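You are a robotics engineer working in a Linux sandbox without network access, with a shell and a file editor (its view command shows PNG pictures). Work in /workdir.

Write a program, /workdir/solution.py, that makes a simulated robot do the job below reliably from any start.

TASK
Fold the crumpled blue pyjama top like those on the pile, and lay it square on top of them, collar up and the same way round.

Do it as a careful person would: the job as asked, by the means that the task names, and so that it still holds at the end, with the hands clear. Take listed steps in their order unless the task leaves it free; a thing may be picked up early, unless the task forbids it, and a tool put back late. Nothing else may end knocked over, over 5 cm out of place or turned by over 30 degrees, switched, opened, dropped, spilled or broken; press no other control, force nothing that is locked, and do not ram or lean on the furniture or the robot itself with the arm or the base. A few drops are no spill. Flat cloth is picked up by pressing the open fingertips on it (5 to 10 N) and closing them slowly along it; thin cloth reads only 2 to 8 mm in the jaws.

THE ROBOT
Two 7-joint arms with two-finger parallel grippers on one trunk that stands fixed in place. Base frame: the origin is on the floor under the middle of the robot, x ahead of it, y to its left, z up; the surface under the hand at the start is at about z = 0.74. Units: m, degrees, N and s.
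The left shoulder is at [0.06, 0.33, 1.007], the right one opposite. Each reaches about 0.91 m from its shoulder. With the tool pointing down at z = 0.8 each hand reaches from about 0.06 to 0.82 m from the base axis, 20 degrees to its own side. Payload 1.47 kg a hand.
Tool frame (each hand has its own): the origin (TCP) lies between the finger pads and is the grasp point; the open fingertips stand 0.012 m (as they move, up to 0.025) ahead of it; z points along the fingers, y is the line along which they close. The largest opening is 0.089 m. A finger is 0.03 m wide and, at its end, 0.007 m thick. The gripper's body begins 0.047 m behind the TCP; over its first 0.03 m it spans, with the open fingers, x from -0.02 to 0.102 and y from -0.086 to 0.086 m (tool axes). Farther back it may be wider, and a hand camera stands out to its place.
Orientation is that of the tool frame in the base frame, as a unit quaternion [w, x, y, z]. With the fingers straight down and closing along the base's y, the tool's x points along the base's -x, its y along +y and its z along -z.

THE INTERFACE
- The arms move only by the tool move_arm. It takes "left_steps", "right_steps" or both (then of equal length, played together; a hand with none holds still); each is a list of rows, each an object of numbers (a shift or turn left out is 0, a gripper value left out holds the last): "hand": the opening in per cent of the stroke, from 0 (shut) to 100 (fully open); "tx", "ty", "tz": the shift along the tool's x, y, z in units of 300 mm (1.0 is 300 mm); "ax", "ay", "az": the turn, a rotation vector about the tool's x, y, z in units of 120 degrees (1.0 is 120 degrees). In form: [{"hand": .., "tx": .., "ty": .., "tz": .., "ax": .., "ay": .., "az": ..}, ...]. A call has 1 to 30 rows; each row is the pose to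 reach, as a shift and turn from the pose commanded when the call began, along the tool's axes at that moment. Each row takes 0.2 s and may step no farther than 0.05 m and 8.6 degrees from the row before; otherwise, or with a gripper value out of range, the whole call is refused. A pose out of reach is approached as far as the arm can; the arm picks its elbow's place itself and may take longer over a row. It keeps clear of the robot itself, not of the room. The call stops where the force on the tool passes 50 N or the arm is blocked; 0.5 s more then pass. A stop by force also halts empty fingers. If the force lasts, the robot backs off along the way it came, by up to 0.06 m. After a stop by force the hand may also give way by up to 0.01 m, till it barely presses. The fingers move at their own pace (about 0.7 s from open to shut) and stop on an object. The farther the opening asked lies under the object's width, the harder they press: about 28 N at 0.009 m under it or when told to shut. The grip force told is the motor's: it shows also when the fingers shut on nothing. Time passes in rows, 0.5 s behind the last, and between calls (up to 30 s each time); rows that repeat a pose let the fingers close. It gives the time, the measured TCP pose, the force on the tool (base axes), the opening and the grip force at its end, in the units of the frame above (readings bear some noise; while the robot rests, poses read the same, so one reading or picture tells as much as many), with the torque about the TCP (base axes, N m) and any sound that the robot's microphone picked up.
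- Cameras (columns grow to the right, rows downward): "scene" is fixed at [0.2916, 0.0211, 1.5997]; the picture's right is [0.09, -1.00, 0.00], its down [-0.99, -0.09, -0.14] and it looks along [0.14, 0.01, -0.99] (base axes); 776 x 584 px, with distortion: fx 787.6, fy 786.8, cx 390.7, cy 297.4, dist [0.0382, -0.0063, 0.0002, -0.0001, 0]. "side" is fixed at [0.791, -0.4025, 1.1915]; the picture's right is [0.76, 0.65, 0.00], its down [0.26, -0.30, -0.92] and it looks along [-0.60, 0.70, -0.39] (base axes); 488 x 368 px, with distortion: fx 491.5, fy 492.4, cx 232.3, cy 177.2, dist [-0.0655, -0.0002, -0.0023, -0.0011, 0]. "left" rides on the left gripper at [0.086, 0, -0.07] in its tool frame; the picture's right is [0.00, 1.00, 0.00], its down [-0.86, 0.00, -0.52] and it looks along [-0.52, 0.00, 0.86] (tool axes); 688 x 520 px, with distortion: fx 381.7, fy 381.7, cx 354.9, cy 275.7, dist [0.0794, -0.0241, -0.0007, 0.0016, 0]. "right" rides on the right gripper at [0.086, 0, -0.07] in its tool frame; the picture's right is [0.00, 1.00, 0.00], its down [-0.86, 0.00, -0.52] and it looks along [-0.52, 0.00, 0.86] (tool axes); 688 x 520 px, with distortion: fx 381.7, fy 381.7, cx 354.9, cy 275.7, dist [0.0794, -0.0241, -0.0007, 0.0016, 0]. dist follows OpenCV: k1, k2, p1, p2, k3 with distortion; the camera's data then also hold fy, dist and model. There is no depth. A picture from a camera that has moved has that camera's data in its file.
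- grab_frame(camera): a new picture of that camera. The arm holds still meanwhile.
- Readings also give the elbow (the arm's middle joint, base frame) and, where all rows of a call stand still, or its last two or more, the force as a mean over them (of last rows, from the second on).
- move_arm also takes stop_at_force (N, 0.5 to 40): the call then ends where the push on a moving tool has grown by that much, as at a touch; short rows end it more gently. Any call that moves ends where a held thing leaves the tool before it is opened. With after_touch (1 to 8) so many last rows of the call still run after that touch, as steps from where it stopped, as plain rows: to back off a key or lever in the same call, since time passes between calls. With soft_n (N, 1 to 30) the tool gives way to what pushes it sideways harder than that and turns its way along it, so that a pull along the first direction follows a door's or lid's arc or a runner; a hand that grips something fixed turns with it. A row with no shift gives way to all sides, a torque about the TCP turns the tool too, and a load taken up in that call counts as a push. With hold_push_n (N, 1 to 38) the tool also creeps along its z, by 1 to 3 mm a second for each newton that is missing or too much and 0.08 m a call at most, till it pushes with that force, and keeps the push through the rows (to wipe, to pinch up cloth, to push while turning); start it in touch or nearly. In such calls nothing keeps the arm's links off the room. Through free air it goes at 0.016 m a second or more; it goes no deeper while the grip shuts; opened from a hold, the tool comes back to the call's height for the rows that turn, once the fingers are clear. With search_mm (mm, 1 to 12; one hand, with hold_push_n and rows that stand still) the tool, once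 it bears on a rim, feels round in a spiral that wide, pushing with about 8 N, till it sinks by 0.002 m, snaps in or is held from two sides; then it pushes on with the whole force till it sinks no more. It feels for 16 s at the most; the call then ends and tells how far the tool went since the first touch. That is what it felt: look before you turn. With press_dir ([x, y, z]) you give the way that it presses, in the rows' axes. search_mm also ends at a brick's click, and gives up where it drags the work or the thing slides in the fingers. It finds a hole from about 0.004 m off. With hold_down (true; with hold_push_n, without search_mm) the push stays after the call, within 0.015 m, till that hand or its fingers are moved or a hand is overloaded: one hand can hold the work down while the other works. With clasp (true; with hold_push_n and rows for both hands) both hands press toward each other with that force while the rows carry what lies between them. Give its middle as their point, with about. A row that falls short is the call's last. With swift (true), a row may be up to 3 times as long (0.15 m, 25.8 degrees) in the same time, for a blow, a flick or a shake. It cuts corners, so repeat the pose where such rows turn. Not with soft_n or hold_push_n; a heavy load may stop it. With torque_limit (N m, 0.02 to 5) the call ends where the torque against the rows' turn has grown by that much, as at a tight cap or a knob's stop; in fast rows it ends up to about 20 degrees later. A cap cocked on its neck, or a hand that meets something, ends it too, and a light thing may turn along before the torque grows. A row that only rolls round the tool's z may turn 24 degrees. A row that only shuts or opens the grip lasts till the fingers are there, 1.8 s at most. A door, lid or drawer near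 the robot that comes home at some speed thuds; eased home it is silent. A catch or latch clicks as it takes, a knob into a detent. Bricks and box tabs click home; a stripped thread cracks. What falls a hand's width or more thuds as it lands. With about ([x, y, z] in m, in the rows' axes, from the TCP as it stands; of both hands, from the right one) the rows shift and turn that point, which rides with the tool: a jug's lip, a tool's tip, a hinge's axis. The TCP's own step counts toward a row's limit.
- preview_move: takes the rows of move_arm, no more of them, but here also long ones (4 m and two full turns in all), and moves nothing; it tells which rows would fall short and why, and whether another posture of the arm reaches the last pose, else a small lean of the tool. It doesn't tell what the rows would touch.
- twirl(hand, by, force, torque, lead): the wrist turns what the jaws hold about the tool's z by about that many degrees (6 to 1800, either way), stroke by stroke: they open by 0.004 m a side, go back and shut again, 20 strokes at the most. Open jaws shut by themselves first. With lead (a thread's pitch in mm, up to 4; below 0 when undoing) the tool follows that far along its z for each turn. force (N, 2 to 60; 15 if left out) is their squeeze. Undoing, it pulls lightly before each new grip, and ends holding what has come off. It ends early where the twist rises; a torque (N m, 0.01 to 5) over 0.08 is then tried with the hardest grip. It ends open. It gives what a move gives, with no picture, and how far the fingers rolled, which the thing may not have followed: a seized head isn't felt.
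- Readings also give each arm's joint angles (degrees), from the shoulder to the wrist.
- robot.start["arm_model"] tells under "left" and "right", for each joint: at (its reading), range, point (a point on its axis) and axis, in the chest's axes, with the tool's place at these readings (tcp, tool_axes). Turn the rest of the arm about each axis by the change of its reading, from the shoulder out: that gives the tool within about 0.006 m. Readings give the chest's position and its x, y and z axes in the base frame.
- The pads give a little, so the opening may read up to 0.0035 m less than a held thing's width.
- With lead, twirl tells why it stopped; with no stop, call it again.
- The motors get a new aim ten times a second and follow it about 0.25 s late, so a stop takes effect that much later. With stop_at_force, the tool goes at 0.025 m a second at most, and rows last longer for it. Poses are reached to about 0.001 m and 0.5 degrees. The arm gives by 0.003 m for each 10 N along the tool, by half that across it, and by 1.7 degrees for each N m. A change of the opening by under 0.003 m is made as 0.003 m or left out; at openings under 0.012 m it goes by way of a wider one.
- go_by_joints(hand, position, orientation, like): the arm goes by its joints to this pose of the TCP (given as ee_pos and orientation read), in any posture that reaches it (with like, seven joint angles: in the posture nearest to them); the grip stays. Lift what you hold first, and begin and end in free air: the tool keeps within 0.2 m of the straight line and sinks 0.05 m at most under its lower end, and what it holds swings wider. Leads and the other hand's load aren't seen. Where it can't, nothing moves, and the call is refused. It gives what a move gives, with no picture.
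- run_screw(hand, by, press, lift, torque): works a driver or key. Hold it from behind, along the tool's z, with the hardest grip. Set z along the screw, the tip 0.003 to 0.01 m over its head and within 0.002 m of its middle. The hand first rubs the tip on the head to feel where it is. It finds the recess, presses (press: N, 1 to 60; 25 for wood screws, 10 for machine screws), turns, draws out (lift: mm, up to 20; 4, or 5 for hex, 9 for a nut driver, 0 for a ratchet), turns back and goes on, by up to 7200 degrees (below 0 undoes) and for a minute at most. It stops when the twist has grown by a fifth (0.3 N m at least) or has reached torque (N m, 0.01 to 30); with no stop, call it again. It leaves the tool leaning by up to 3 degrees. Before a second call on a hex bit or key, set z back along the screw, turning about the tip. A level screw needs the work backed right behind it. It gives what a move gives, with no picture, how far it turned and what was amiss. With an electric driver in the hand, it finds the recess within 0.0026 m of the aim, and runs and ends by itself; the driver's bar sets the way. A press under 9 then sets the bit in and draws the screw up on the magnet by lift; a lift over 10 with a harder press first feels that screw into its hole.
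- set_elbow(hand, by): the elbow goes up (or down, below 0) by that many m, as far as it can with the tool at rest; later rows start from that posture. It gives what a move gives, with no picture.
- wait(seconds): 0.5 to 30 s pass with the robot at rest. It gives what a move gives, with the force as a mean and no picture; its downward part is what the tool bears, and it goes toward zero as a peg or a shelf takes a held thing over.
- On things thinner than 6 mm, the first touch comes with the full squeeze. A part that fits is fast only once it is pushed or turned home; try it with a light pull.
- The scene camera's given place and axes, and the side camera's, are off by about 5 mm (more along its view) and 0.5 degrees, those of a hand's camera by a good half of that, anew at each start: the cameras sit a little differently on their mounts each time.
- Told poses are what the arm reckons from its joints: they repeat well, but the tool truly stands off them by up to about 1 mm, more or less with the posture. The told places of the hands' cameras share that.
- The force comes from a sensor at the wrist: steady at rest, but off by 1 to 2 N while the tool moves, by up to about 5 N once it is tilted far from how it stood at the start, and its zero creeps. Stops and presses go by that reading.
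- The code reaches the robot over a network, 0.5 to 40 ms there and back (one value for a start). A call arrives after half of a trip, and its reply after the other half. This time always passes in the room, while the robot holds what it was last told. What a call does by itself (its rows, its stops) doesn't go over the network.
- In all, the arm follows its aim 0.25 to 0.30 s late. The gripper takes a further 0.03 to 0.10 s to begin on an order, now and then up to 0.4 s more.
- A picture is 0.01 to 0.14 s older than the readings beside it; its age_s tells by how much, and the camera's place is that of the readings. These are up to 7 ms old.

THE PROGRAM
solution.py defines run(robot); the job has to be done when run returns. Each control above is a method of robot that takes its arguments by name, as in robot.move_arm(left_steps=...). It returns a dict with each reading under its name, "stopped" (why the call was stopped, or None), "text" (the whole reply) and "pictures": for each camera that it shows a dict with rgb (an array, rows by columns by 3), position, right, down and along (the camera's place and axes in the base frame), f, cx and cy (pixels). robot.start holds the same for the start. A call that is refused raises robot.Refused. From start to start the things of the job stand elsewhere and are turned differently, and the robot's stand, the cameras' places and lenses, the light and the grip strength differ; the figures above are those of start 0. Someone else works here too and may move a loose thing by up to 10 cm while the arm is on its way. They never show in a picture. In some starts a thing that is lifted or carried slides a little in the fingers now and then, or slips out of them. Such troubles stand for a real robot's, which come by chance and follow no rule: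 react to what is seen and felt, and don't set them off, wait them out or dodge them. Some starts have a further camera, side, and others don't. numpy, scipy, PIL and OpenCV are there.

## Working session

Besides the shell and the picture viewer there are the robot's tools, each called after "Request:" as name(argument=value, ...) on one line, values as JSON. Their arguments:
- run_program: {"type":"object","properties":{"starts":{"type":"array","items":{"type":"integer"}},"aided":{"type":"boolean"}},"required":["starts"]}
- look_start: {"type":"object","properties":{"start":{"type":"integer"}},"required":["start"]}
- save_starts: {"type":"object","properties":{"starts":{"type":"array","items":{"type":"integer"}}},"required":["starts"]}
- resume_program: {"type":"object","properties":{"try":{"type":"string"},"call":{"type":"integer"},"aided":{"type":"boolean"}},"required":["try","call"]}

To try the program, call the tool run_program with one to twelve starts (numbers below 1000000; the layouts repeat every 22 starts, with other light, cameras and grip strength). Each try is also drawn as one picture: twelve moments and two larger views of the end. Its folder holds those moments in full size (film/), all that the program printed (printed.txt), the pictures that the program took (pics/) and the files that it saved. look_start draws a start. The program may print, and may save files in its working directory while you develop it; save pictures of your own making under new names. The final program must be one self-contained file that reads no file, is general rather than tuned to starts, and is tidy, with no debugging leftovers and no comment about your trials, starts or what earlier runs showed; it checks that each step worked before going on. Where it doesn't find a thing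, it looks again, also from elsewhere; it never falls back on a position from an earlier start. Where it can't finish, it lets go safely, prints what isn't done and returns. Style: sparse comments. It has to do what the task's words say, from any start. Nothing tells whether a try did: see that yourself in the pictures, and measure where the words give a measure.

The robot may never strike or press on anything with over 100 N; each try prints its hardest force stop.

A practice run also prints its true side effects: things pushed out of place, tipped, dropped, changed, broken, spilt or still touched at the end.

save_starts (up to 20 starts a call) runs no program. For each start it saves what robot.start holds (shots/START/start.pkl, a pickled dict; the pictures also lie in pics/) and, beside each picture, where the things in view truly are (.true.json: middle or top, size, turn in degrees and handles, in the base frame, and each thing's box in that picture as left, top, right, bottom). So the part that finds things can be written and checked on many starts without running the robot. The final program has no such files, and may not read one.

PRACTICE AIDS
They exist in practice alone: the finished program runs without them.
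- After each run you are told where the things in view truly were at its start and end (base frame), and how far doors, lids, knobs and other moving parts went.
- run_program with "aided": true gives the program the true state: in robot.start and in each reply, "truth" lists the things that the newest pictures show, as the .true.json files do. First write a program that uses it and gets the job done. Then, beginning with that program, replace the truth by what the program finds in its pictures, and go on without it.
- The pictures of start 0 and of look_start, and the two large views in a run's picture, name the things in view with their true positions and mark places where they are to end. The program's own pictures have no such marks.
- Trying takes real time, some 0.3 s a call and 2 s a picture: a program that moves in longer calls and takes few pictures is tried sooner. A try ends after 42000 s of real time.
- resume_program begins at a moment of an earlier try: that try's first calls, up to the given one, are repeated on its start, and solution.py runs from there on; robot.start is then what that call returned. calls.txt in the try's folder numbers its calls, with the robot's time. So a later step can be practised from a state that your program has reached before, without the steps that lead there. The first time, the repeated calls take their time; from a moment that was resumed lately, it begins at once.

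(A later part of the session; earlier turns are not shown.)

```bash
cd /workdir; cat src/c_sight.py src/d_shirt.py
```

```text
# ---------------------------------------------------------------- pictures

CELL = 0.002
MAP_X, MAP_Y = np.arange(0.1, 1.15, CELL), np.arange(-1.1, 1.1, CELL)
HAND_CAMERA = np.array([0.086, 0.0, -0.07 - TIP])


def to_cells(points):
    """Base x, y -> column, row of the table map."""
    return (np.asarray(points)[..., ::-1] - [MAP_Y[0], MAP_X[0]]) / CELL


def from_cells(cells):
    return (np.asarray(cells, float) * CELL + [MAP_Y[0], MAP_X[0]])[..., ::-1]


def sample(layer, points, order=1):
    cells = to_cells(points)
    return ndimage.map_coordinates(layer, [cells[..., 1], cells[..., 0]], order=order, mode='nearest')


def project(picture, points):
    offset = (points - picture['position']).astype(np.float32)
    depth = np.maximum(offset @ picture['along'].astype(np.float32), 1e-3)
    x, y = (offset @ picture[k].astype(np.float32) / depth for k in ('right', 'down'))
    k1, k2, p1, p2, k3 = map(float, picture.get('dist', np.zeros(5)))
    r2 = np.minimum(x * x + y * y, 2.0)
    gain = 1 + r2 * (k1 + r2 * (k2 + r2 * k3))
    u = picture['cx'] + picture['f'] * (x * gain + 2 * p1 * x * y + p2 * (r2 + 2 * x * x))
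    v = picture['cy'] + picture.get('fy', picture['f']) * (y * gain + p1 * (r2 + 2 * y * y) + 2 * p2 * x * y)
    return u.astype(np.float32), v.astype(np.float32)


def unproject(picture, pixels, z):
    lens = np.array([[picture['f'], 0, picture['cx']], [0, picture.get('fy', picture['f']), picture['cy']], [0, 0, 1]])
    flat = cv2.undistortPoints(np.asarray(pixels, float).reshape(-1, 1, 2), lens,
                               np.asarray(picture.get('dist', np.zeros(5)), float))[:, 0]
    rays = picture['along'] + flat[:, :1] * picture['right'] + flat[:, 1:] * picture['down']
    return (picture['position'] + rays * (z - picture['position'][2]) / rays[:, 2:])[:, :2]


def past_fingers(picture):
    """The pixels of a hand camera's picture that the open fingers leave free."""
    rows, columns = picture['rgb'].shape[:2]
    free = np.zeros((rows, columns), np.uint8)
    free[5:-3, 3:-3] = 1
    for side in (1, -1):
        edge = np.array([[0.32, 0.135], [0.255, 0.33], [0.34, 0.8], [1.2, 0.8], [0.52, 0.135]]) * [side, 1]
        cv2.fillPoly(free, [np.int32(edge * picture['f'] + [picture['cx'], picture['cy']])], 0)
    return free


def blueness(rgb):
    r, g, b = cv2.split(cv2.GaussianBlur(rgb.astype(np.float32), (0, 0), 0.8))
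    return np.clip(0.5 + (b - 0.8 * r - 0.2 * g - 3) / (b + r + 14) * 4 - 0.1, 0, 1)


def greenness(rgb):
    r, g, b = cv2.split(cv2.GaussianBlur(rgb.astype(np.float32), (0, 0), 0.8))
    return np.clip(0.5 + (g - np.maximum(r, b) - 2) / (g + 14) * 6, 0, 1)


def either_top(rgb):
    return np.maximum(blueness(rgb), greenness(rgb))


def print_warmth(rgb):
    """How warm the colour is where blue cloth lies round it."""
    cloth = cv2.morphologyEx(np.uint8(blueness(rgb) > 0.5), cv2.MORPH_CLOSE, np.ones((15, 15), np.uint8))
    cloth = cv2.erode(np.uint8(ndimage.binary_fill_holes(cloth)), np.ones((5, 5), np.uint8))
    r, g, b = cv2.split(cv2.GaussianBlur(rgb.astype(np.float32), (0, 0), 0.8))
    return np.where(cloth, (np.minimum(r, 1.2 * g) - b) / (b + r + 14), np.float32(-0.3))


def plain(rgb):
    """One where the picture shows a warm, even surface."""
    soft = np.log(cv2.GaussianBlur(rgb.astype(np.float32), (0, 0), 1.5) + 12)
    slope = np.hypot(cv2.Sobel(soft, -1, 1, 0), cv2.Sobel(soft, -1, 0, 1)).max(2) / 8
    return ((slope < 0.011) & (soft[..., 0] > soft[..., 2])).astype(np.float32)


class Map:
    """Hand camera pictures laid on a level plane."""

    def __init__(self, pictures, z):
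        self.pictures = pictures
        plane = np.stack([*np.meshgrid(MAP_X, MAP_Y, indexing='ij'), np.full((len(MAP_X), len(MAP_Y)), z)], -1)
        self.lookups, self.weights = [], []
        for picture in pictures:
            lookup = project(picture, plane)
            steep = (picture['position'][2] - z) / length(plane - picture['position'])
            self.lookups.append(lookup)
            self.weights.append(cv2.remap(past_fingers(picture), *lookup, cv2.INTER_NEAREST) * steep ** 12)
        self.seen = sum(self.weights) > 0

    def layers(self, measure):
        return [cv2.remap(measure(p['rgb']), *lookup, cv2.INTER_LINEAR)
                for p, lookup in zip(self.pictures, self.lookups)]

    def layer(self, measure):
        return sum(w * part for w, part in zip(self.weights, self.layers(measure))) / (sum(self.weights) + 1e-12)


def grown(mask, by):
    """The mask widened by so many metres, or shrunk if below zero."""
    size = 2 * round(abs(by) / CELL) + 1
    disc = cv2.getStructuringElement(cv2.MORPH_ELLIPSE, (size, size))
    return (cv2.dilate if by > 0 else cv2.erode)(mask.astype(np.uint8), disc) > 0


def largest(mask):
    labels, count = ndimage.label(mask)
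    return labels == 1 + np.argmax(np.bincount(labels.ravel())[1:]) if count else mask


def solid(mask):
    return ndimage.binary_fill_holes(largest(grown(grown(grown(mask, -0.002), 0.006), -0.004)))


def resample(loop, spacing):
    loop = np.vstack([loop, loop[:1]])
    run = np.r_[0, np.cumsum(length(np.diff(loop, axis=0)))]
    marks = np.arange(0, run[-1], spacing)
    return np.c_[np.interp(marks, run, loop[:, 0]), np.interp(marks, run, loop[:, 1])]


def signed_distance(mask):
    mask = mask.astype(np.uint8)
    outside, inside = (cv2.distanceTransform(m, cv2.DIST_L2, 5) for m in (1 - mask, mask))
    return np.where(mask, 0.5 - inside, outside - 0.5) * CELL


class Blob:
    """A silhouette on the map; cloth that hangs over the table's brink is not part of it."""

    def __init__(self, mask, brink):
        self.mask, self.brink = mask, brink
        self.motif = None
        self.area = mask.sum() * CELL ** 2
        self.centre = from_cells(np.argwhere(mask).mean(0)[::-1])
        self.distance = signed_distance(mask)
        contour = max(cv2.findContours(mask.astype(np.uint8), cv2.RETR_EXTERNAL, cv2.CHAIN_APPROX_NONE)[0], key=len)
        smooth = ndimage.gaussian_filter1d(from_cells(contour[:, 0]), 1.0, axis=0, mode='wrap')
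        self.outline = resample(smooth, 0.003)

    def with_motif(self, warm):
        """The silhouette with the light print of the top's front in it, if that shows."""
        inside = self.distance < -0.005
        light = warm > np.median(warm[inside]) + 0.13
        if (light & inside).sum() * CELL ** 2 < 6e-5:
            return self
        notch = grown(grown(self.mask, 0.04), -0.04) & grown(light & inside, 0.045)
        whole = Blob(self.mask | notch, self.brink)
        whole.motif = from_cells(np.median(np.argwhere(light & (whole.distance < -0.005)), 0)[::-1])
        return whole

    def tips(self, arm=9):
        """Convex corners of the outline as (point, inward direction, angle), sharpest first."""
        before, after = (unit(np.roll(self.outline, k, 0) - self.outline) for k in (arm, -arm))
        inward = unit(before + after)
        angle = np.degrees(np.arccos(np.clip((before * after).sum(1), -1, 1)))
        angle[sample(self.distance, self.outline + 0.008 * inward) > 0] = 180
        sharpest = (angle == ndimage.minimum_filter1d(angle, 13, mode='wrap')) & (angle < 145)
        return sorted(((self.outline[i], inward[i], angle[i]) for i in np.flatnonzero(sharpest)), key=lambda t: t[2])

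    def ends(self):
        """The two points of the outline that lie farthest apart."""
        apart = length(self.outline[:, None] - self.outline)
        return self.outline[list(np.unravel_index(np.argmax(apart), apart.shape))]

    def inward(self, point, reach=0.05):
        cloth = from_cells(np.argwhere(self.mask)[:, ::-1])
        return unit(cloth[length(cloth - point) < reach].mean(0) - point)

    def corner(self, guess, inward, within):
        """The outermost point of the outline near a guess."""
        away = length(self.outline - guess)
        near = away < max(within, away.min() + 0.015)
        return self.outline[near][np.argmin((self.outline[near] - guess) @ inward + 0.25 * away[near])]

    def edge(self, origin, outward, span):
        """The straight line along the outline's side beyond a stretch through the origin: middle and normal."""
        along = across(outward)
        marks = np.linspace(-span / 2, span / 2, 25)
        rays = origin + marks[:, None, None] * along + np.arange(0, 0.35, 0.001)[:, None] * outward
        inside = sample(self.distance, rays) < 0
        reach = (inside * np.arange(inside.shape[1])).max(1) * 0.001
        slope, middle = stats.theilslopes(reach, marks, method='joint')[:2]
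        return origin + middle * outward, unit(outward - slope * along)


class Box:
    """The rectangle of a folded top; its axis points to the collar."""

    def __init__(self, blob, axis):
        self.blob, self.centre = blob, blob.centre
        for _ in range(2):
            (left, left_way), (right, right_way) = (blob.edge(self.centre, s * across(axis), 0.12) for s in (1, -1))
            axis = unit(across(right_way - left_way))
            self.centre = (left + right) / 2
        self.axis, self.width = axis, (left - right) @ across(axis)
        along = (blob.outline - self.centre) @ axis
        foot = (blob.edge(self.centre, -axis, 0.12)[0] - self.centre) @ axis
        self.length = along.max() - foot
        self.centre = self.centre + axis * (along.max() + foot) / 2
        self.fill = blob.area / (self.width * self.length)
        self.spill = (abs(self.own(blob.outline)) - [self.length / 2, self.width / 2]).max()

    def own(self, points):
        return turned(points - self.centre, -heading(self.axis))

    def place(self, along, aside=0.0):
        return self.centre + along * self.axis + aside * across(self.axis)

    def moved(self, centre, axis):
        box = copy.copy(self)
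        box.centre, box.axis = centre, axis
        return box

    def corners(self):
        return np.array([self.place(a * self.length, b * self.width) for a in (0.5, -0.5) for b in (0.5, -0.5)])


def collar_way(blob):
    """The way to a folded top's collar: the end of its long axis that has the emptier corners."""
    corners = cv2.boxPoints(cv2.minAreaRect(blob.outline.astype(np.float32)))
    axis = unit(max(np.diff(corners[:3], axis=0), key=length))
    empty = sample(blob.distance, corners) * np.sign((corners - blob.centre) @ axis)
    return axis * np.sign(empty.sum())


# ---------------------------------------------------------------- the top's pattern

HALF_PATTERN = np.array([[0, -0.208], [0.155, -0.208], [0.157, 0.046], [0.196, 0.038], [0.241, 0.113],
                         [0.19, 0.148], [0.14, 0.175], [0.05, 0.215], [0, 0.205]])
PATTERN = np.vstack([HALF_PATTERN, HALF_PATTERN[-2:0:-1] * [-1, 1]])
PATTERN_RIM = resample(PATTERN, 0.025)
FINE_RIM = resample(PATTERN, 0.008)
HEM_LINE, COLLAR_LINE = HALF_PATTERN[:, 1].min(), HALF_PATTERN[:, 1].max()
MOTIF = np.array([0.0, 0.076])
CORNERS = {(name, side): (HALF_PATTERN[corner] * [side, 1], unit(np.multiply(inward, [side, 1])))
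           for side in (1, -1) for name, corner, inward in (('hem', 1, (-1, 1)), ('cuff', 4, (-1, -0.15)))}
UNFOLDED = 1.0


def pattern_layer():
    mask = np.zeros((501, 501), np.uint8)
    cv2.fillPoly(mask, [np.int32(np.round((PATTERN / CELL + 250) * 16))], 1, shift=4)
    return signed_distance(mask)


PATTERN_DISTANCE = pattern_layer()


def pattern_distance(points):
    cells = points / CELL + 250
    return ndimage.map_coordinates(PATTERN_DISTANCE, [cells[..., 1], cells[..., 0]], order=1, mode='nearest')


def mirrored(points, normal, offset):
    return points - 2 * (dot(points, normal) - offset)[..., None] * normal


def folded(points, normal, offset):
    return points - 2 * np.maximum(dot(points, normal) - offset, 0)[..., None] * normal


def loss(errors):
    return np.log1p((errors / 0.008) ** 2).mean(-1)


def best_guess(misfits, guesses):
    """Robust least squares from several guesses at once."""
    steps = np.array([0.002, 0.002, 0.6, 0.6, 0.002])
    for _ in range(20):
        errors = misfits(guesses)
        slopes = np.stack([misfits(guesses + s) - errors for s in np.diag(steps)], -1)
        weighted = (slopes / (1 + (errors[..., None] / 0.008) ** 2)).transpose(0, 2, 1)
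        change = np.linalg.solve(weighted @ slopes + 1e-6 * np.eye(5), weighted @ errors[..., None])
        guesses = guesses - change[..., 0] * steps
    errors = misfits(guesses)
    best = np.argmin(loss(errors))
    return guesses[best], errors[best]


def rim_misfits(guesses, blob, rim):
    """For rows of x, y, turn, heading and offset of a crease: how far the rim lies outside the silhouette."""
    rim = guesses[:, None, :2] + turned(folded(rim, way(guesses[:, 3:4]), guesses[:, 4:5]), guesses[:, 2:3])
    hanging = np.maximum(blob.brink + 0.006 - rim[..., 0], 0)
    rim[..., 0] += hanging
    outside = sample(blob.distance, rim)
    free = np.where(guesses[:, 4:5] > UNFOLDED / 2, 0.09, 0.03)
    return np.where(hanging > 0, np.maximum(outside, 0), outside) + 0.25 * np.maximum(hanging - free, 0)


def misfits(guesses, blob, outline):
    """How far the pattern lies outside the silhouette, and the outline off the pattern's."""
    normal, offset = way(guesses[:, 3:4]), guesses[:, 4:5]
    points = turned(outline - guesses[:, None, :2], -guesses[:, 2:3])
    layers = np.minimum(pattern_distance(points), pattern_distance(mirrored(points, normal, offset)))
    apart = np.maximum(layers, dot(points, normal) - offset)
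    return np.c_[np.maximum(rim_misfits(guesses, blob, PATTERN_RIM), 0),
                 np.where(outline[:, 0] < blob.brink + 0.008, np.maximum(apart, 0), apart)]


class Fit:
    """The pattern, flat or folded once, laid over a silhouette."""

    def __init__(self, blob, guess, errors):
        self.blob, self.guess = blob, guess
        self.centre, self.turn, self.normal, self.offset = guess[:2], guess[2], way(guess[3]), guess[4]
        self.error, self.worst = loss(errors), abs(errors).max()

    @classmethod
    def search(cls, blob, guesses):
        outline, guesses = resample(blob.outline, 0.018), np.array(guesses, float)
        guesses = guesses[np.argsort(loss(misfits(guesses, blob, outline[::2])))[:40]]
        return cls(blob, *best_guess(lambda g: misfits(g, blob, outline), guesses))

    @classmethod
    def flat(cls, blob):
        return cls.search(blob, [[*blob.centre, turn, 0, UNFOLDED] for turn in range(0, 360, 15)])

    @classmethod
    def creased(cls, blob):
        grid = np.stack(np.meshgrid(*[np.arange(-0.25, 0.25, 0.015)] * 2), -1).reshape(-1, 2)
        cloth = grid[pattern_distance(grid) < 0]
        guesses = []
        for crease, offset in itertools.product(range(-90, 270, 15), np.arange(0, 0.2, 0.03)):
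            normal = way(crease)
            points = folded(cloth, normal, offset)
            twice = pattern_distance(mirrored(cloth, normal, offset)) < 0
            middle = np.average(points, 0, 1 / (1 + twice))
            guesses += [[*(blob.centre - turned(middle, turn)), turn, crease, offset] for turn in range(0, 360, 15)]
        return cls.search(blob, guesses)

    def followed(self, blob, crease, normal):
        """The flat fit, moved along with the part of the outline that a fold has left as it was."""
        outline = resample(self.blob.outline, 0.008)
        rim = self.own(outline[((outline - crease) @ normal < -0.025) & (outline[:, 0] > blob.brink + 0.008)])
        return Fit(blob, *best_guess(lambda g: rim_misfits(g, blob, rim), self.guess[None]))

    def place(self, points):
        return self.centre + turned(folded(np.asarray(points, float), self.normal, self.offset), self.turn)

    def own(self, points):
        return turned(points - self.centre, -self.turn)

    def missing(self, points):
        return rim_misfits(self.guess[None], self.blob, np.atleast_2d(points))[0]

    def crease_distance(self, point):
        """How far the point lies in the part that is turned over."""
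        return point @ self.normal - self.offset

    def doubled(self, point):
        return pattern_distance(mirrored(point, self.normal, self.offset)[None])[0] < 0.015

    def front_chance(self):
        """The chance that the part which isn't turned over lies front up."""
        shows = 1.0 if self.blob.motif is not None else 0.3 if self.doubled(MOTIF) else 0.0
        return 0.5 - (shows - 0.5) * np.clip(self.crease_distance(MOTIF) / 0.025, -1, 1)

    def agrees(self):
        return self.blob.motif is None or length(self.blob.motif - self.place(MOTIF)) < 0.06
```

```bash
cd /workdir; cat src/e_eyes.py; sed -n 1,190p src/f_hands.py
```

```text
# ---------------------------------------------------------------- looking and feeling

SIZE_MARGIN = np.array([0.012, 0.008])
PILE_ROOM = 0.046


class Bench:
    """What is known of the table and the pile."""

    def __init__(self, robot, arms):
        self.robot, self.arms = robot, arms
        self.height = TABLE_HEIGHT
        self.pile_height = TABLE_HEIGHT + 0.04
        self.edge = 0.0
        self.sides = (-1.0, 1.0)
        self.pile = self.pile_mask = self.pile_shift = self.middle = self.workplace = self.surface = None
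        self.roomy = self.clear = self.off_pile = None

    def viewpoint(self, hand, target, aside, height=0.6):
        """The pose from which the hand's camera sees the target above the fingers."""
        shoulder = self.arms.shoulder[hand]
        y = np.clip(target[1] + aside, shoulder[1] - 0.4, shoulder[1] + 0.4)
        x = np.clip(target[0] - height / 5, 0.43, 0.56 + (0.6 - height) / 2)
        pose = np.array([x, y, self.height + height, 0, 19 + math.degrees(math.atan2(target[0] - x, height)), 0])
        pose[:3] -= tool_axes(pose)[0] @ HAND_CAMERA
        return pose

    def shoot(self, poses):
        for hand, pose in poses.items():
            if self.arms.wound_up(hand) or abs(self.arms.state[hand + '_joint angles'][6]) > 165:
                self.arms.unwind(hand, self.arms.parked(hand))
        self.arms.travel({hand: [pose] for hand, pose in poses.items()}, STROKE)
        return [self.robot.grab_frame(camera=hand)['pictures'][hand] for hand in poses]

    def overview(self, target, spread=0.135):
        poses = {h: self.viewpoint(h, target, SIDE[h] * spread) for h in HANDS}
        return self.shoot(poses)

    def silhouette(self, pictures, measure, z):
        """The largest patch of a colour, and a place at its rim that no picture shows."""
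        view = Map(pictures, z)
        mask = solid((view.layer(measure) > 0.5) & (MAP_X > self.edge)[:, None])
        if mask.sum() * CELL ** 2 < 0.008:
            return view, None, None
        hidden = np.argwhere(grown(mask, 0.006) & ~view.seen)
        return view, Blob(mask, self.edge), from_cells(hidden[len(hidden) // 2][::-1]) if len(hidden) else None

    def find(self, pictures, measure, z, name):
        """Look from further places till the patch is seen whole."""
        pictures = list(pictures)
        sweep = [(x, y) for y in (0.0, -0.45, 0.45) for x in (0.4, 0.75)]
        for tries in range(len(sweep) + 3):
            view, blob, hidden = self.silhouette(pictures, measure, z)
            if blob and (hidden is None or tries >= 3 + 6 - len(sweep)):
                return view, blob
            if not blob and not sweep:
                break
            pictures += self.overview(hidden if blob else sweep.pop(0))
        raise GiveUp(f'the {name} was not found')

    def survey(self):
        y = np.mean([self.arms.pose(h)[1] for h in HANDS])
        for hand in HANDS:
            self.arms.unwind(hand, self.viewpoint(hand, (0.72, y), SIDE[hand] * 0.2))
        pictures = self.overview((0.72, y), 0.2) + self.overview((0.32, y), 0.2)
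        view, heap = self.find(pictures, blueness, self.height + 0.01, 'blue top')
        view, green = self.find(view.pictures, greenness, self.pile_height, 'pile')
        view = Map(view.pictures, self.height)
        known = grown(heap.mask, 0.035) | grown(green.mask, 0.045)
        even = grown(grown(view.layer(plain) > 0.5, 0.002), -0.002)
        patches = ndimage.label(grown(even & ~known, -0.01))[0]
        touching = np.bincount(patches[grown(known, 0.02)])
        touching[0] = 0
        table = grown(np.isin(patches, np.flatnonzero(touching > 0.2 * touching.max())), 0.01)
        columns = table[:, table.any(0) & ~grown(known, 0.01).any(0)]
        self.edge = np.median(MAP_X[columns.argmax(0)]) - 0.005
        self.surface = grown(grown(table | known | (MAP_X < self.edge + 0.02)[:, None], 0.014), -0.014)
        self.roomy = signed_distance(self.surface)
        self.sides = MAP_Y[table.any(0)][[0, -1]]
        for hand, side in zip(HANDS, self.sides[::-1]):
            self.arms.elbow_room[hand] = max(ELBOW_ROOM, SIDE[hand] * (side - self.arms.shoulder[hand][1]))
        self.note_pile(green.mask)
        self.middle = heap.centre
        self.feel_table(heap)
        self.feel_pile(green.centre)

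    def note_pile(self, mask):
        self.pile_mask, self.off_pile = mask, signed_distance(mask)
        self.clear = signed_distance(self.surface & ~grown(mask, 0.02))
        line = np.c_[np.full(len(MAP_Y), max(self.edge + 0.2, 0.5)), MAP_Y]
        cramped = excess(sample(self.clear, line) + 0.22, 0.05) + self.off_table_sides(line)
        self.workplace = line[np.argmin(cramped + (MAP_Y / 0.3) ** 2)]

    def off_table_sides(self, points):
        """A cost of having a raised hand near the table's ends, beyond which nothing is known."""
        return excess(np.maximum(self.sides[0] - points[..., 1], points[..., 1] - self.sides[1]) + 0.3, 0.06)

    def crease_strain(self, corners):
        """A cost of having the folded top's crease between these corners, where a finger has to get under it."""
        return (excess(sample(self.clear, corners) + 0.045, 0.012) + excess(self.edge + 0.04 - corners[..., 0], 0.01)).max(0)

    def pile_strain(self, points):
        """A cost of pinching right beside the pile."""
        return excess(PILE_ROOM + 0.02 - sample(self.off_pile, points), 0.01).max(0)

    def lane_strain(self, corners):
        """A cost of having the folded top where the pile has yet to be slid."""
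        passing = [sample(self.off_pile, corners - s * across(self.pile.axis)) for s in np.linspace(0, self.pile_shift, 5)]
        return excess(0.06 - np.min(passing, (0, 1)), 0.012) * bool(self.pile_shift)

    def floor(self, point, doubt=0.0):
        """The height of the surface under a point; within `doubt` of the pile it is the pile's."""
        return self.pile_height if sample(self.off_pile, point[None])[0] < doubt else self.height

    def nearest_hand(self, point):
        return min(HANDS, key=lambda h: length(point - self.arms.shoulder[h][:2]))

    def alone(self, hand):
        """Get the other hand out of the way."""
        other, = set(HANDS) - {hand}
        self.arms.travel({other: [self.arms.parked(other)]})

    def touch(self, point, top):
        """The height of the surface at a point, felt from above."""
        hand = self.nearest_hand(point)
        self.alone(hand)
        pose = self.arms.leaned(hand, np.r_[point, top, self.arms.bearing(hand, point), 0, 0])[0]
        self.arms.travel({hand: [shifted(pose, z=0.08), pose]}, 0.0)
        self.arms.play({hand: [shifted(pose, z=-d) for d in np.arange(0.003, 0.09, 0.003)]}, stop_at_force=2)
        felt, touched = self.arms.pose(hand), self.arms.state['stopped']
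        self.arms.move({hand: [shifted(felt, z=0.12)]}, STROKE)
        if not touched:
            raise GiveUp('the surface was not felt')
        return felt[2] - overhang(felt, 0.0)

    def feel_table(self, heap):
        ring = heap.centre + way(np.arange(0, 360, 15)) * (length(heap.outline - heap.centre).max() + 0.05)
        ring = ring[(sample(self.clear, ring) < -0.04) & (ring[:, 0] > self.edge + 0.05)]
        if len(ring):
            spot = min(ring, key=lambda p: self.arms.strain(self.nearest_hand(p), p))
            felt = self.touch(spot, self.height + 0.03)
            if abs(felt - self.height) < 0.015:
                self.height = felt

    def feel_pile(self, near):
        for _ in range(3):
            self.measure_pile(near)
            near = self.pile.centre
            felt = self.touch(near, self.height + 0.085)
            if felt > self.height + 0.015:
                self.pile_height = felt
                return
        raise GiveUp('the pile was not felt')

    def close_views(self, point, z):
        hand = self.nearest_hand(point)
        self.alone(hand)
        return [self.shoot({hand: self.viewpoint(hand, point, aside, 0.42 + z - self.height)})[0]
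                for aside in (0.11, -0.11)]

    def measure_pile(self, near):
        view, green = self.find(self.close_views(near, self.pile_height), greenness, self.pile_height, 'pile')
        self.pile = Box(green, collar_way(green))
        self.note_pile(green.mask)

    def stack_middle(self, near, colour):
        return self.find(self.close_views(near, self.pile_height), colour, self.pile_height + 0.01, 'pile')[1].centre

    def fold_size(self):
        """The length and width to fold to; the pile's rounded edges make it look a little smaller."""
        return np.array([self.pile.length, self.pile.width]) + SIZE_MARGIN

    def blue(self, pictures, z):
        view, blob = self.find(pictures, blueness, z, 'blue top')
        return view, blob.with_motif(np.where(view.seen, view.layer(print_warmth), -1))

    def look(self, thickness=0.006):
        """The blue top's silhouette."""
        target = (np.clip(self.middle[0], self.edge + 0.22, self.edge + 0.3), self.middle[1])
        view, blob = self.blue(self.overview(target), self.height + thickness)
        self.middle = blob.centre
        green = solid(Map(view.pictures, self.pile_height).layer(greenness) > 0.5)
        if green.sum() > 0.8 * self.pile_mask.sum():
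            self.note_pile(green)
        return blob

    def look_closely(self, axis):
        """The folded top's rectangle, on the table or on the pile."""
        z = self.floor(self.middle, 0.03) + 0.012
        view, blob = self.blue(self.close_views(self.middle, z), z)
        if self.floor(blob.centre, 0.03) != self.floor(self.middle, 0.03):
            view, blob = self.blue(view.pictures, self.floor(blob.centre, 0.03) + 0.012)
        self.middle = blob.centre
        green = Map(view.pictures, self.pile_height).layer(greenness) > 0.5
        stray = largest(grown(green & (self.off_pile > 0.012) & (self.off_pile < 0.12), -0.002))
        if stray.sum() * CELL ** 2 > 5e-4 and self.floor(blob.centre, 0.03) > self.height:
            self.note_pile(self.pile_mask | grown(stray, 0.016))
            raise Trouble('the pile has been moved')
        return Box(blob, axis)

# ---------------------------------------------------------------- handling cloth

OPENING, LET_GO = 0.034, 0.024
PRESS = 7.5
LAST_FRESH_START, MOST_PINCHES = 32, 44
LAY_RUN = 0.07
FOLD_ROLL, LAY_ROLL = 40, 30
TURNS = np.arange(0, 360, 10)
HAND_CORNERS = np.array([[0, 0.066, -0.072], [0, -0.066, -0.072], [0.1, 0, -0.072],
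                         [0, 0.032, -0.03], [0, -0.032, -0.03]])
LONG_LIFT = ((0.03, 0.03, 0.2, 0.2), (0.25, 0.25, 0.65, 0.65), (0.6, 0.6, 0.95, 0.95), (1, 1, 1, 1))
SHORT_LIFT = ((0, 0, 0, 0.3), (0.03, 0.03, 0, 1), (0.2, 0.45, 0.2, 1), (0.55, 0.85, 0.55, 1), (1, 1, 1, 1))
WITHDRAWAL = [(0, 0), (0, 0), (0.018, 0.009), (0.04, 0.026), (0.055, 0.06), (0.06, 0.1)]

Plan = collections.namedtuple('Plan', 'cost spots poses keys ends onward centre')


@dataclasses.dataclass
class Spot:
    """A place to pinch, with the way into the cloth and the line along which the jaws should close."""
    point: np.ndarray
    inward: np.ndarray
    closing: np.ndarray
    care: float = 0.3
    thickness: float = 0.005
    opening: float = OPENING
    roll: float = 0.0
    lean: tuple = (0.0, 0.0)

    def shut(self, pose):
        """The pose after a pinch in which the inner finger has stayed in its place."""
        jaws = tool_axes(pose)[0, :2, 1]
        return shifted(pose, jaws * np.clip(1.4 * jaws @ self.inward, -1, 1) * self.opening / 2)


@dataclasses.dataclass
class Hang:
    """Cloth on the hands: the held points, the outline and the way up, all in the cloth's own axes."""
    held: np.ndarray
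    shape: np.ndarray
    upward: np.ndarray

    def depths(self):
        return self.held @ self.upward - (self.shape @ self.upward).min()

    def flipped(self):
        return Hang(*(part * [-1, 1] for part in (self.held, self.shape, self.upward)))


class Placements:
    """The ways in which cloth can lie on the free table; a call takes points of its own axes to each of them."""

    def __init__(self, bench):
        grid = np.meshgrid(np.arange(bench.edge + 0.08, 0.8, 0.015), np.arange(-0.4, 0.45, 0.02))
        places = np.stack(grid, -1).reshape(-1, 2)
        places = places[sample(bench.clear, places) < -0.07]
        self.centre, self.turn = np.repeat(places, len(TURNS), 0), np.tile(TURNS, len(places))

    def __call__(self, points):
        return self.centre + turned(np.atleast_2d(points)[:, None], self.turn)


def twisting(degrees):
    return (wrap(degrees) / 110) ** 4


def wrench(plan):
    """By how many degrees the line between the hands comes to turn in the fingers."""
    path = {h: np.vstack([plan.poses[h], plan.keys[h], plan.ends[h]]) for h in HANDS}
    line = unit(path['left'][:, :3] - path['right'][:, :3])
    held = np.array([np.einsum('nij,ni->nj', tool_axes(poses), line) for poses in path.values()])
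    return np.degrees(np.arccos(np.clip(dot(held, held[:, :1]), -1, 1))).max()


class Hands:
    """Pinching, laying and folding."""

    def __init__(self, arms, bench):
        self.arms, self.bench = arms, bench
        self.holding, self.released, self.pinches = set(), [], 0

    def can_start_anew(self):
        return self.pinches < LAST_FRESH_START

    def leeway(self):
        """A factor on the limits of neatness that grows as the steps run out."""
        return np.interp(self.pinches, [14, LAST_FRESH_START], [1.0, 1.3])

    def just_held(self, point):
        return any(length(point - place) < 0.07 for place in self.released)

    def over_pile(self, poses):
        """Whether the fingers and the gripper's body stay above the pile or well beside it."""
        corners = poses[:, None, :3] + np.einsum('nij,kj->nki', tool_axes(poses), HAND_CORNERS)
        return all((sample(self.bench.off_pile, points[points[..., 2] < self.bench.pile_height + 0.006][:, :2]) > room).all()
                   for points, room in ((corners, 0.02), (poses[:, :3], PILE_ROOM)))

    def feasible(self, poses, keys):
        """Whether the hands can come down on the poses and then follow the keys."""
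        over = {h: self.arms.leaned(h, shifted(p, z=0.11))[0] for h, p in poses.items()}
        idle = {h: self.arms.parked(h) for h in HANDS if h not in poses}
        rows = self.arms.trace({h: [p, *keys[h]] for h, p in poses.items()}, over)
        return self.arms.feasible(rows, idle) and all(map(self.over_pile, rows.values()))

    def choices(self, spots, goals, turn=0.0):
        return {h: self.arms.grip_choices(h, s, self.bench.floor(s.point, 0.012) + 0.01, goals[h], turn)
                for h, s in spots.items()}

    def holds(self, hand):
        return self.arms.gap(hand) > 0.001

    def check_hold(self):
        if not all(self.holds(h) for h in self.holding):
            raise Trouble('the cloth is not in the fingers')

    def press_on(self, spots, poses):
        """Set the open fingertips on the spots, with a light push."""
        arms, resting = self.arms, {}
        for hand, pose in poses.items():
            spot = spots[hand]
            cloth = max(0.003, spot.thickness - spot.opening * abs(tool_axes(pose)[0, 2, 1]))
            resting[hand] = shifted(pose, z=self.bench.floor(spot.point, 0.03) + cloth + overhang(pose, spot.opening) - pose[2])
        for hand in HANDS:
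            if hand in poses:
                arms.straighten(hand)
            else:
                arms.travel({hand: [arms.parked(hand)]})
        arms.travel(arms.splayed({h: shifted(p, z=0.11) for h, p in resting.items()}), spot.opening)
        for hand in poses:
            arms.straighten(hand)
        arms.move({h: [shifted(p, z=0.06)] for h, p in resting.items()})
        zero = {h: arms.force(h)[2] for h in poses}
        arms.move({h: [shifted(p, z=0.008), p] for h, p in resting.items()})
        for _ in range(20):
            push = {h: arms.force(h)[2] - zero[h] for h in poses}
            if all(5 <= p <= 10 for p in push.values()):
                break
            arms.play({h: [shifted(arms.pose(h), z=-0.004 if p < 0.8 else (p - PRESS) * 0.0004)]
                       for h, p in push.items()})

    def pinch(self, spots, poses):
        if self.pinches == MOST_PINCHES:
            raise GiveUp('too many steps have failed')
        self.pinches += 1
        self.press_on(spots, poses)
        share, rows = np.array([0.25, 0.5, 0.75, 1, 1]), {}
        for hand, spot in spots.items():
            pose, gaps = self.arms.pose(hand), spot.opening * (1 - share)
            rows[hand] = pose + share[:, None] * (spot.shut(pose) - pose)
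            rows[hand][:, 2] += [overhang(pose, max(gap, spot.thickness)) - overhang(pose, spot.opening) for gap in gaps]
        self.holding = set(poses)
        self.arms.play(rows, gaps)
        self.check_hold()

    def release(self, onward=np.zeros(2)):
        """Open a little and draw the fingers off the cloth, onward where the arms can."""
        arms = self.arms
        poses, self.holding = {h: arms.pose(h) for h in self.holding}, set()
        self.released = [pose[:2] for pose in poses.values()]
        for share in (1, 0.5, 0):
            rows = {h: arms.leaned(h, [shifted(p, onward * share * far, z) for far, z in WITHDRAWAL])
                    for h, p in poses.items()}
            if arms.feasible(rows) and all(map(self.over_pile, rows.values())):
                break
        arms.play(rows, LET_GO + max(arms.gap(h) for h in poses) - 0.005)

    def set_down(self):
        """After a failed step: bring what is still held down on the free table and let go."""
        arms, bench = self.arms, self.bench
        try:
            for hand in [h for h in self.holding if not self.holds(h)]:
                self.holding.remove(hand)
                arms.move({hand: [shifted(arms.pose(hand), z=0.06)]}, 0.05)
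                if self.holding and arms.pose(hand)[2] > bench.pile_height + 0.12:
                    arms.travel({hand: [arms.parked(hand)]})
            poses = {h: arms.pose(h) for h in self.holding}
            if poses and min(p[2] for p in poses.values()) > bench.pile_height + 0.06:
                middle = np.mean([p[:3] for p in poses.values()], 0)
                over = bench.workplace - middle[:2]
                arms.move({h: [shifted(p, over), shifted(p, over, bench.height + 0.08 - middle[2])]
                           for h, p in poses.items()})
                bench.middle = bench.workplace
        except Trouble:
            pass
        if self.holding:
            with contextlib.suppress(Trouble):
                self.release()

    def attempt(self, step, plan):
```

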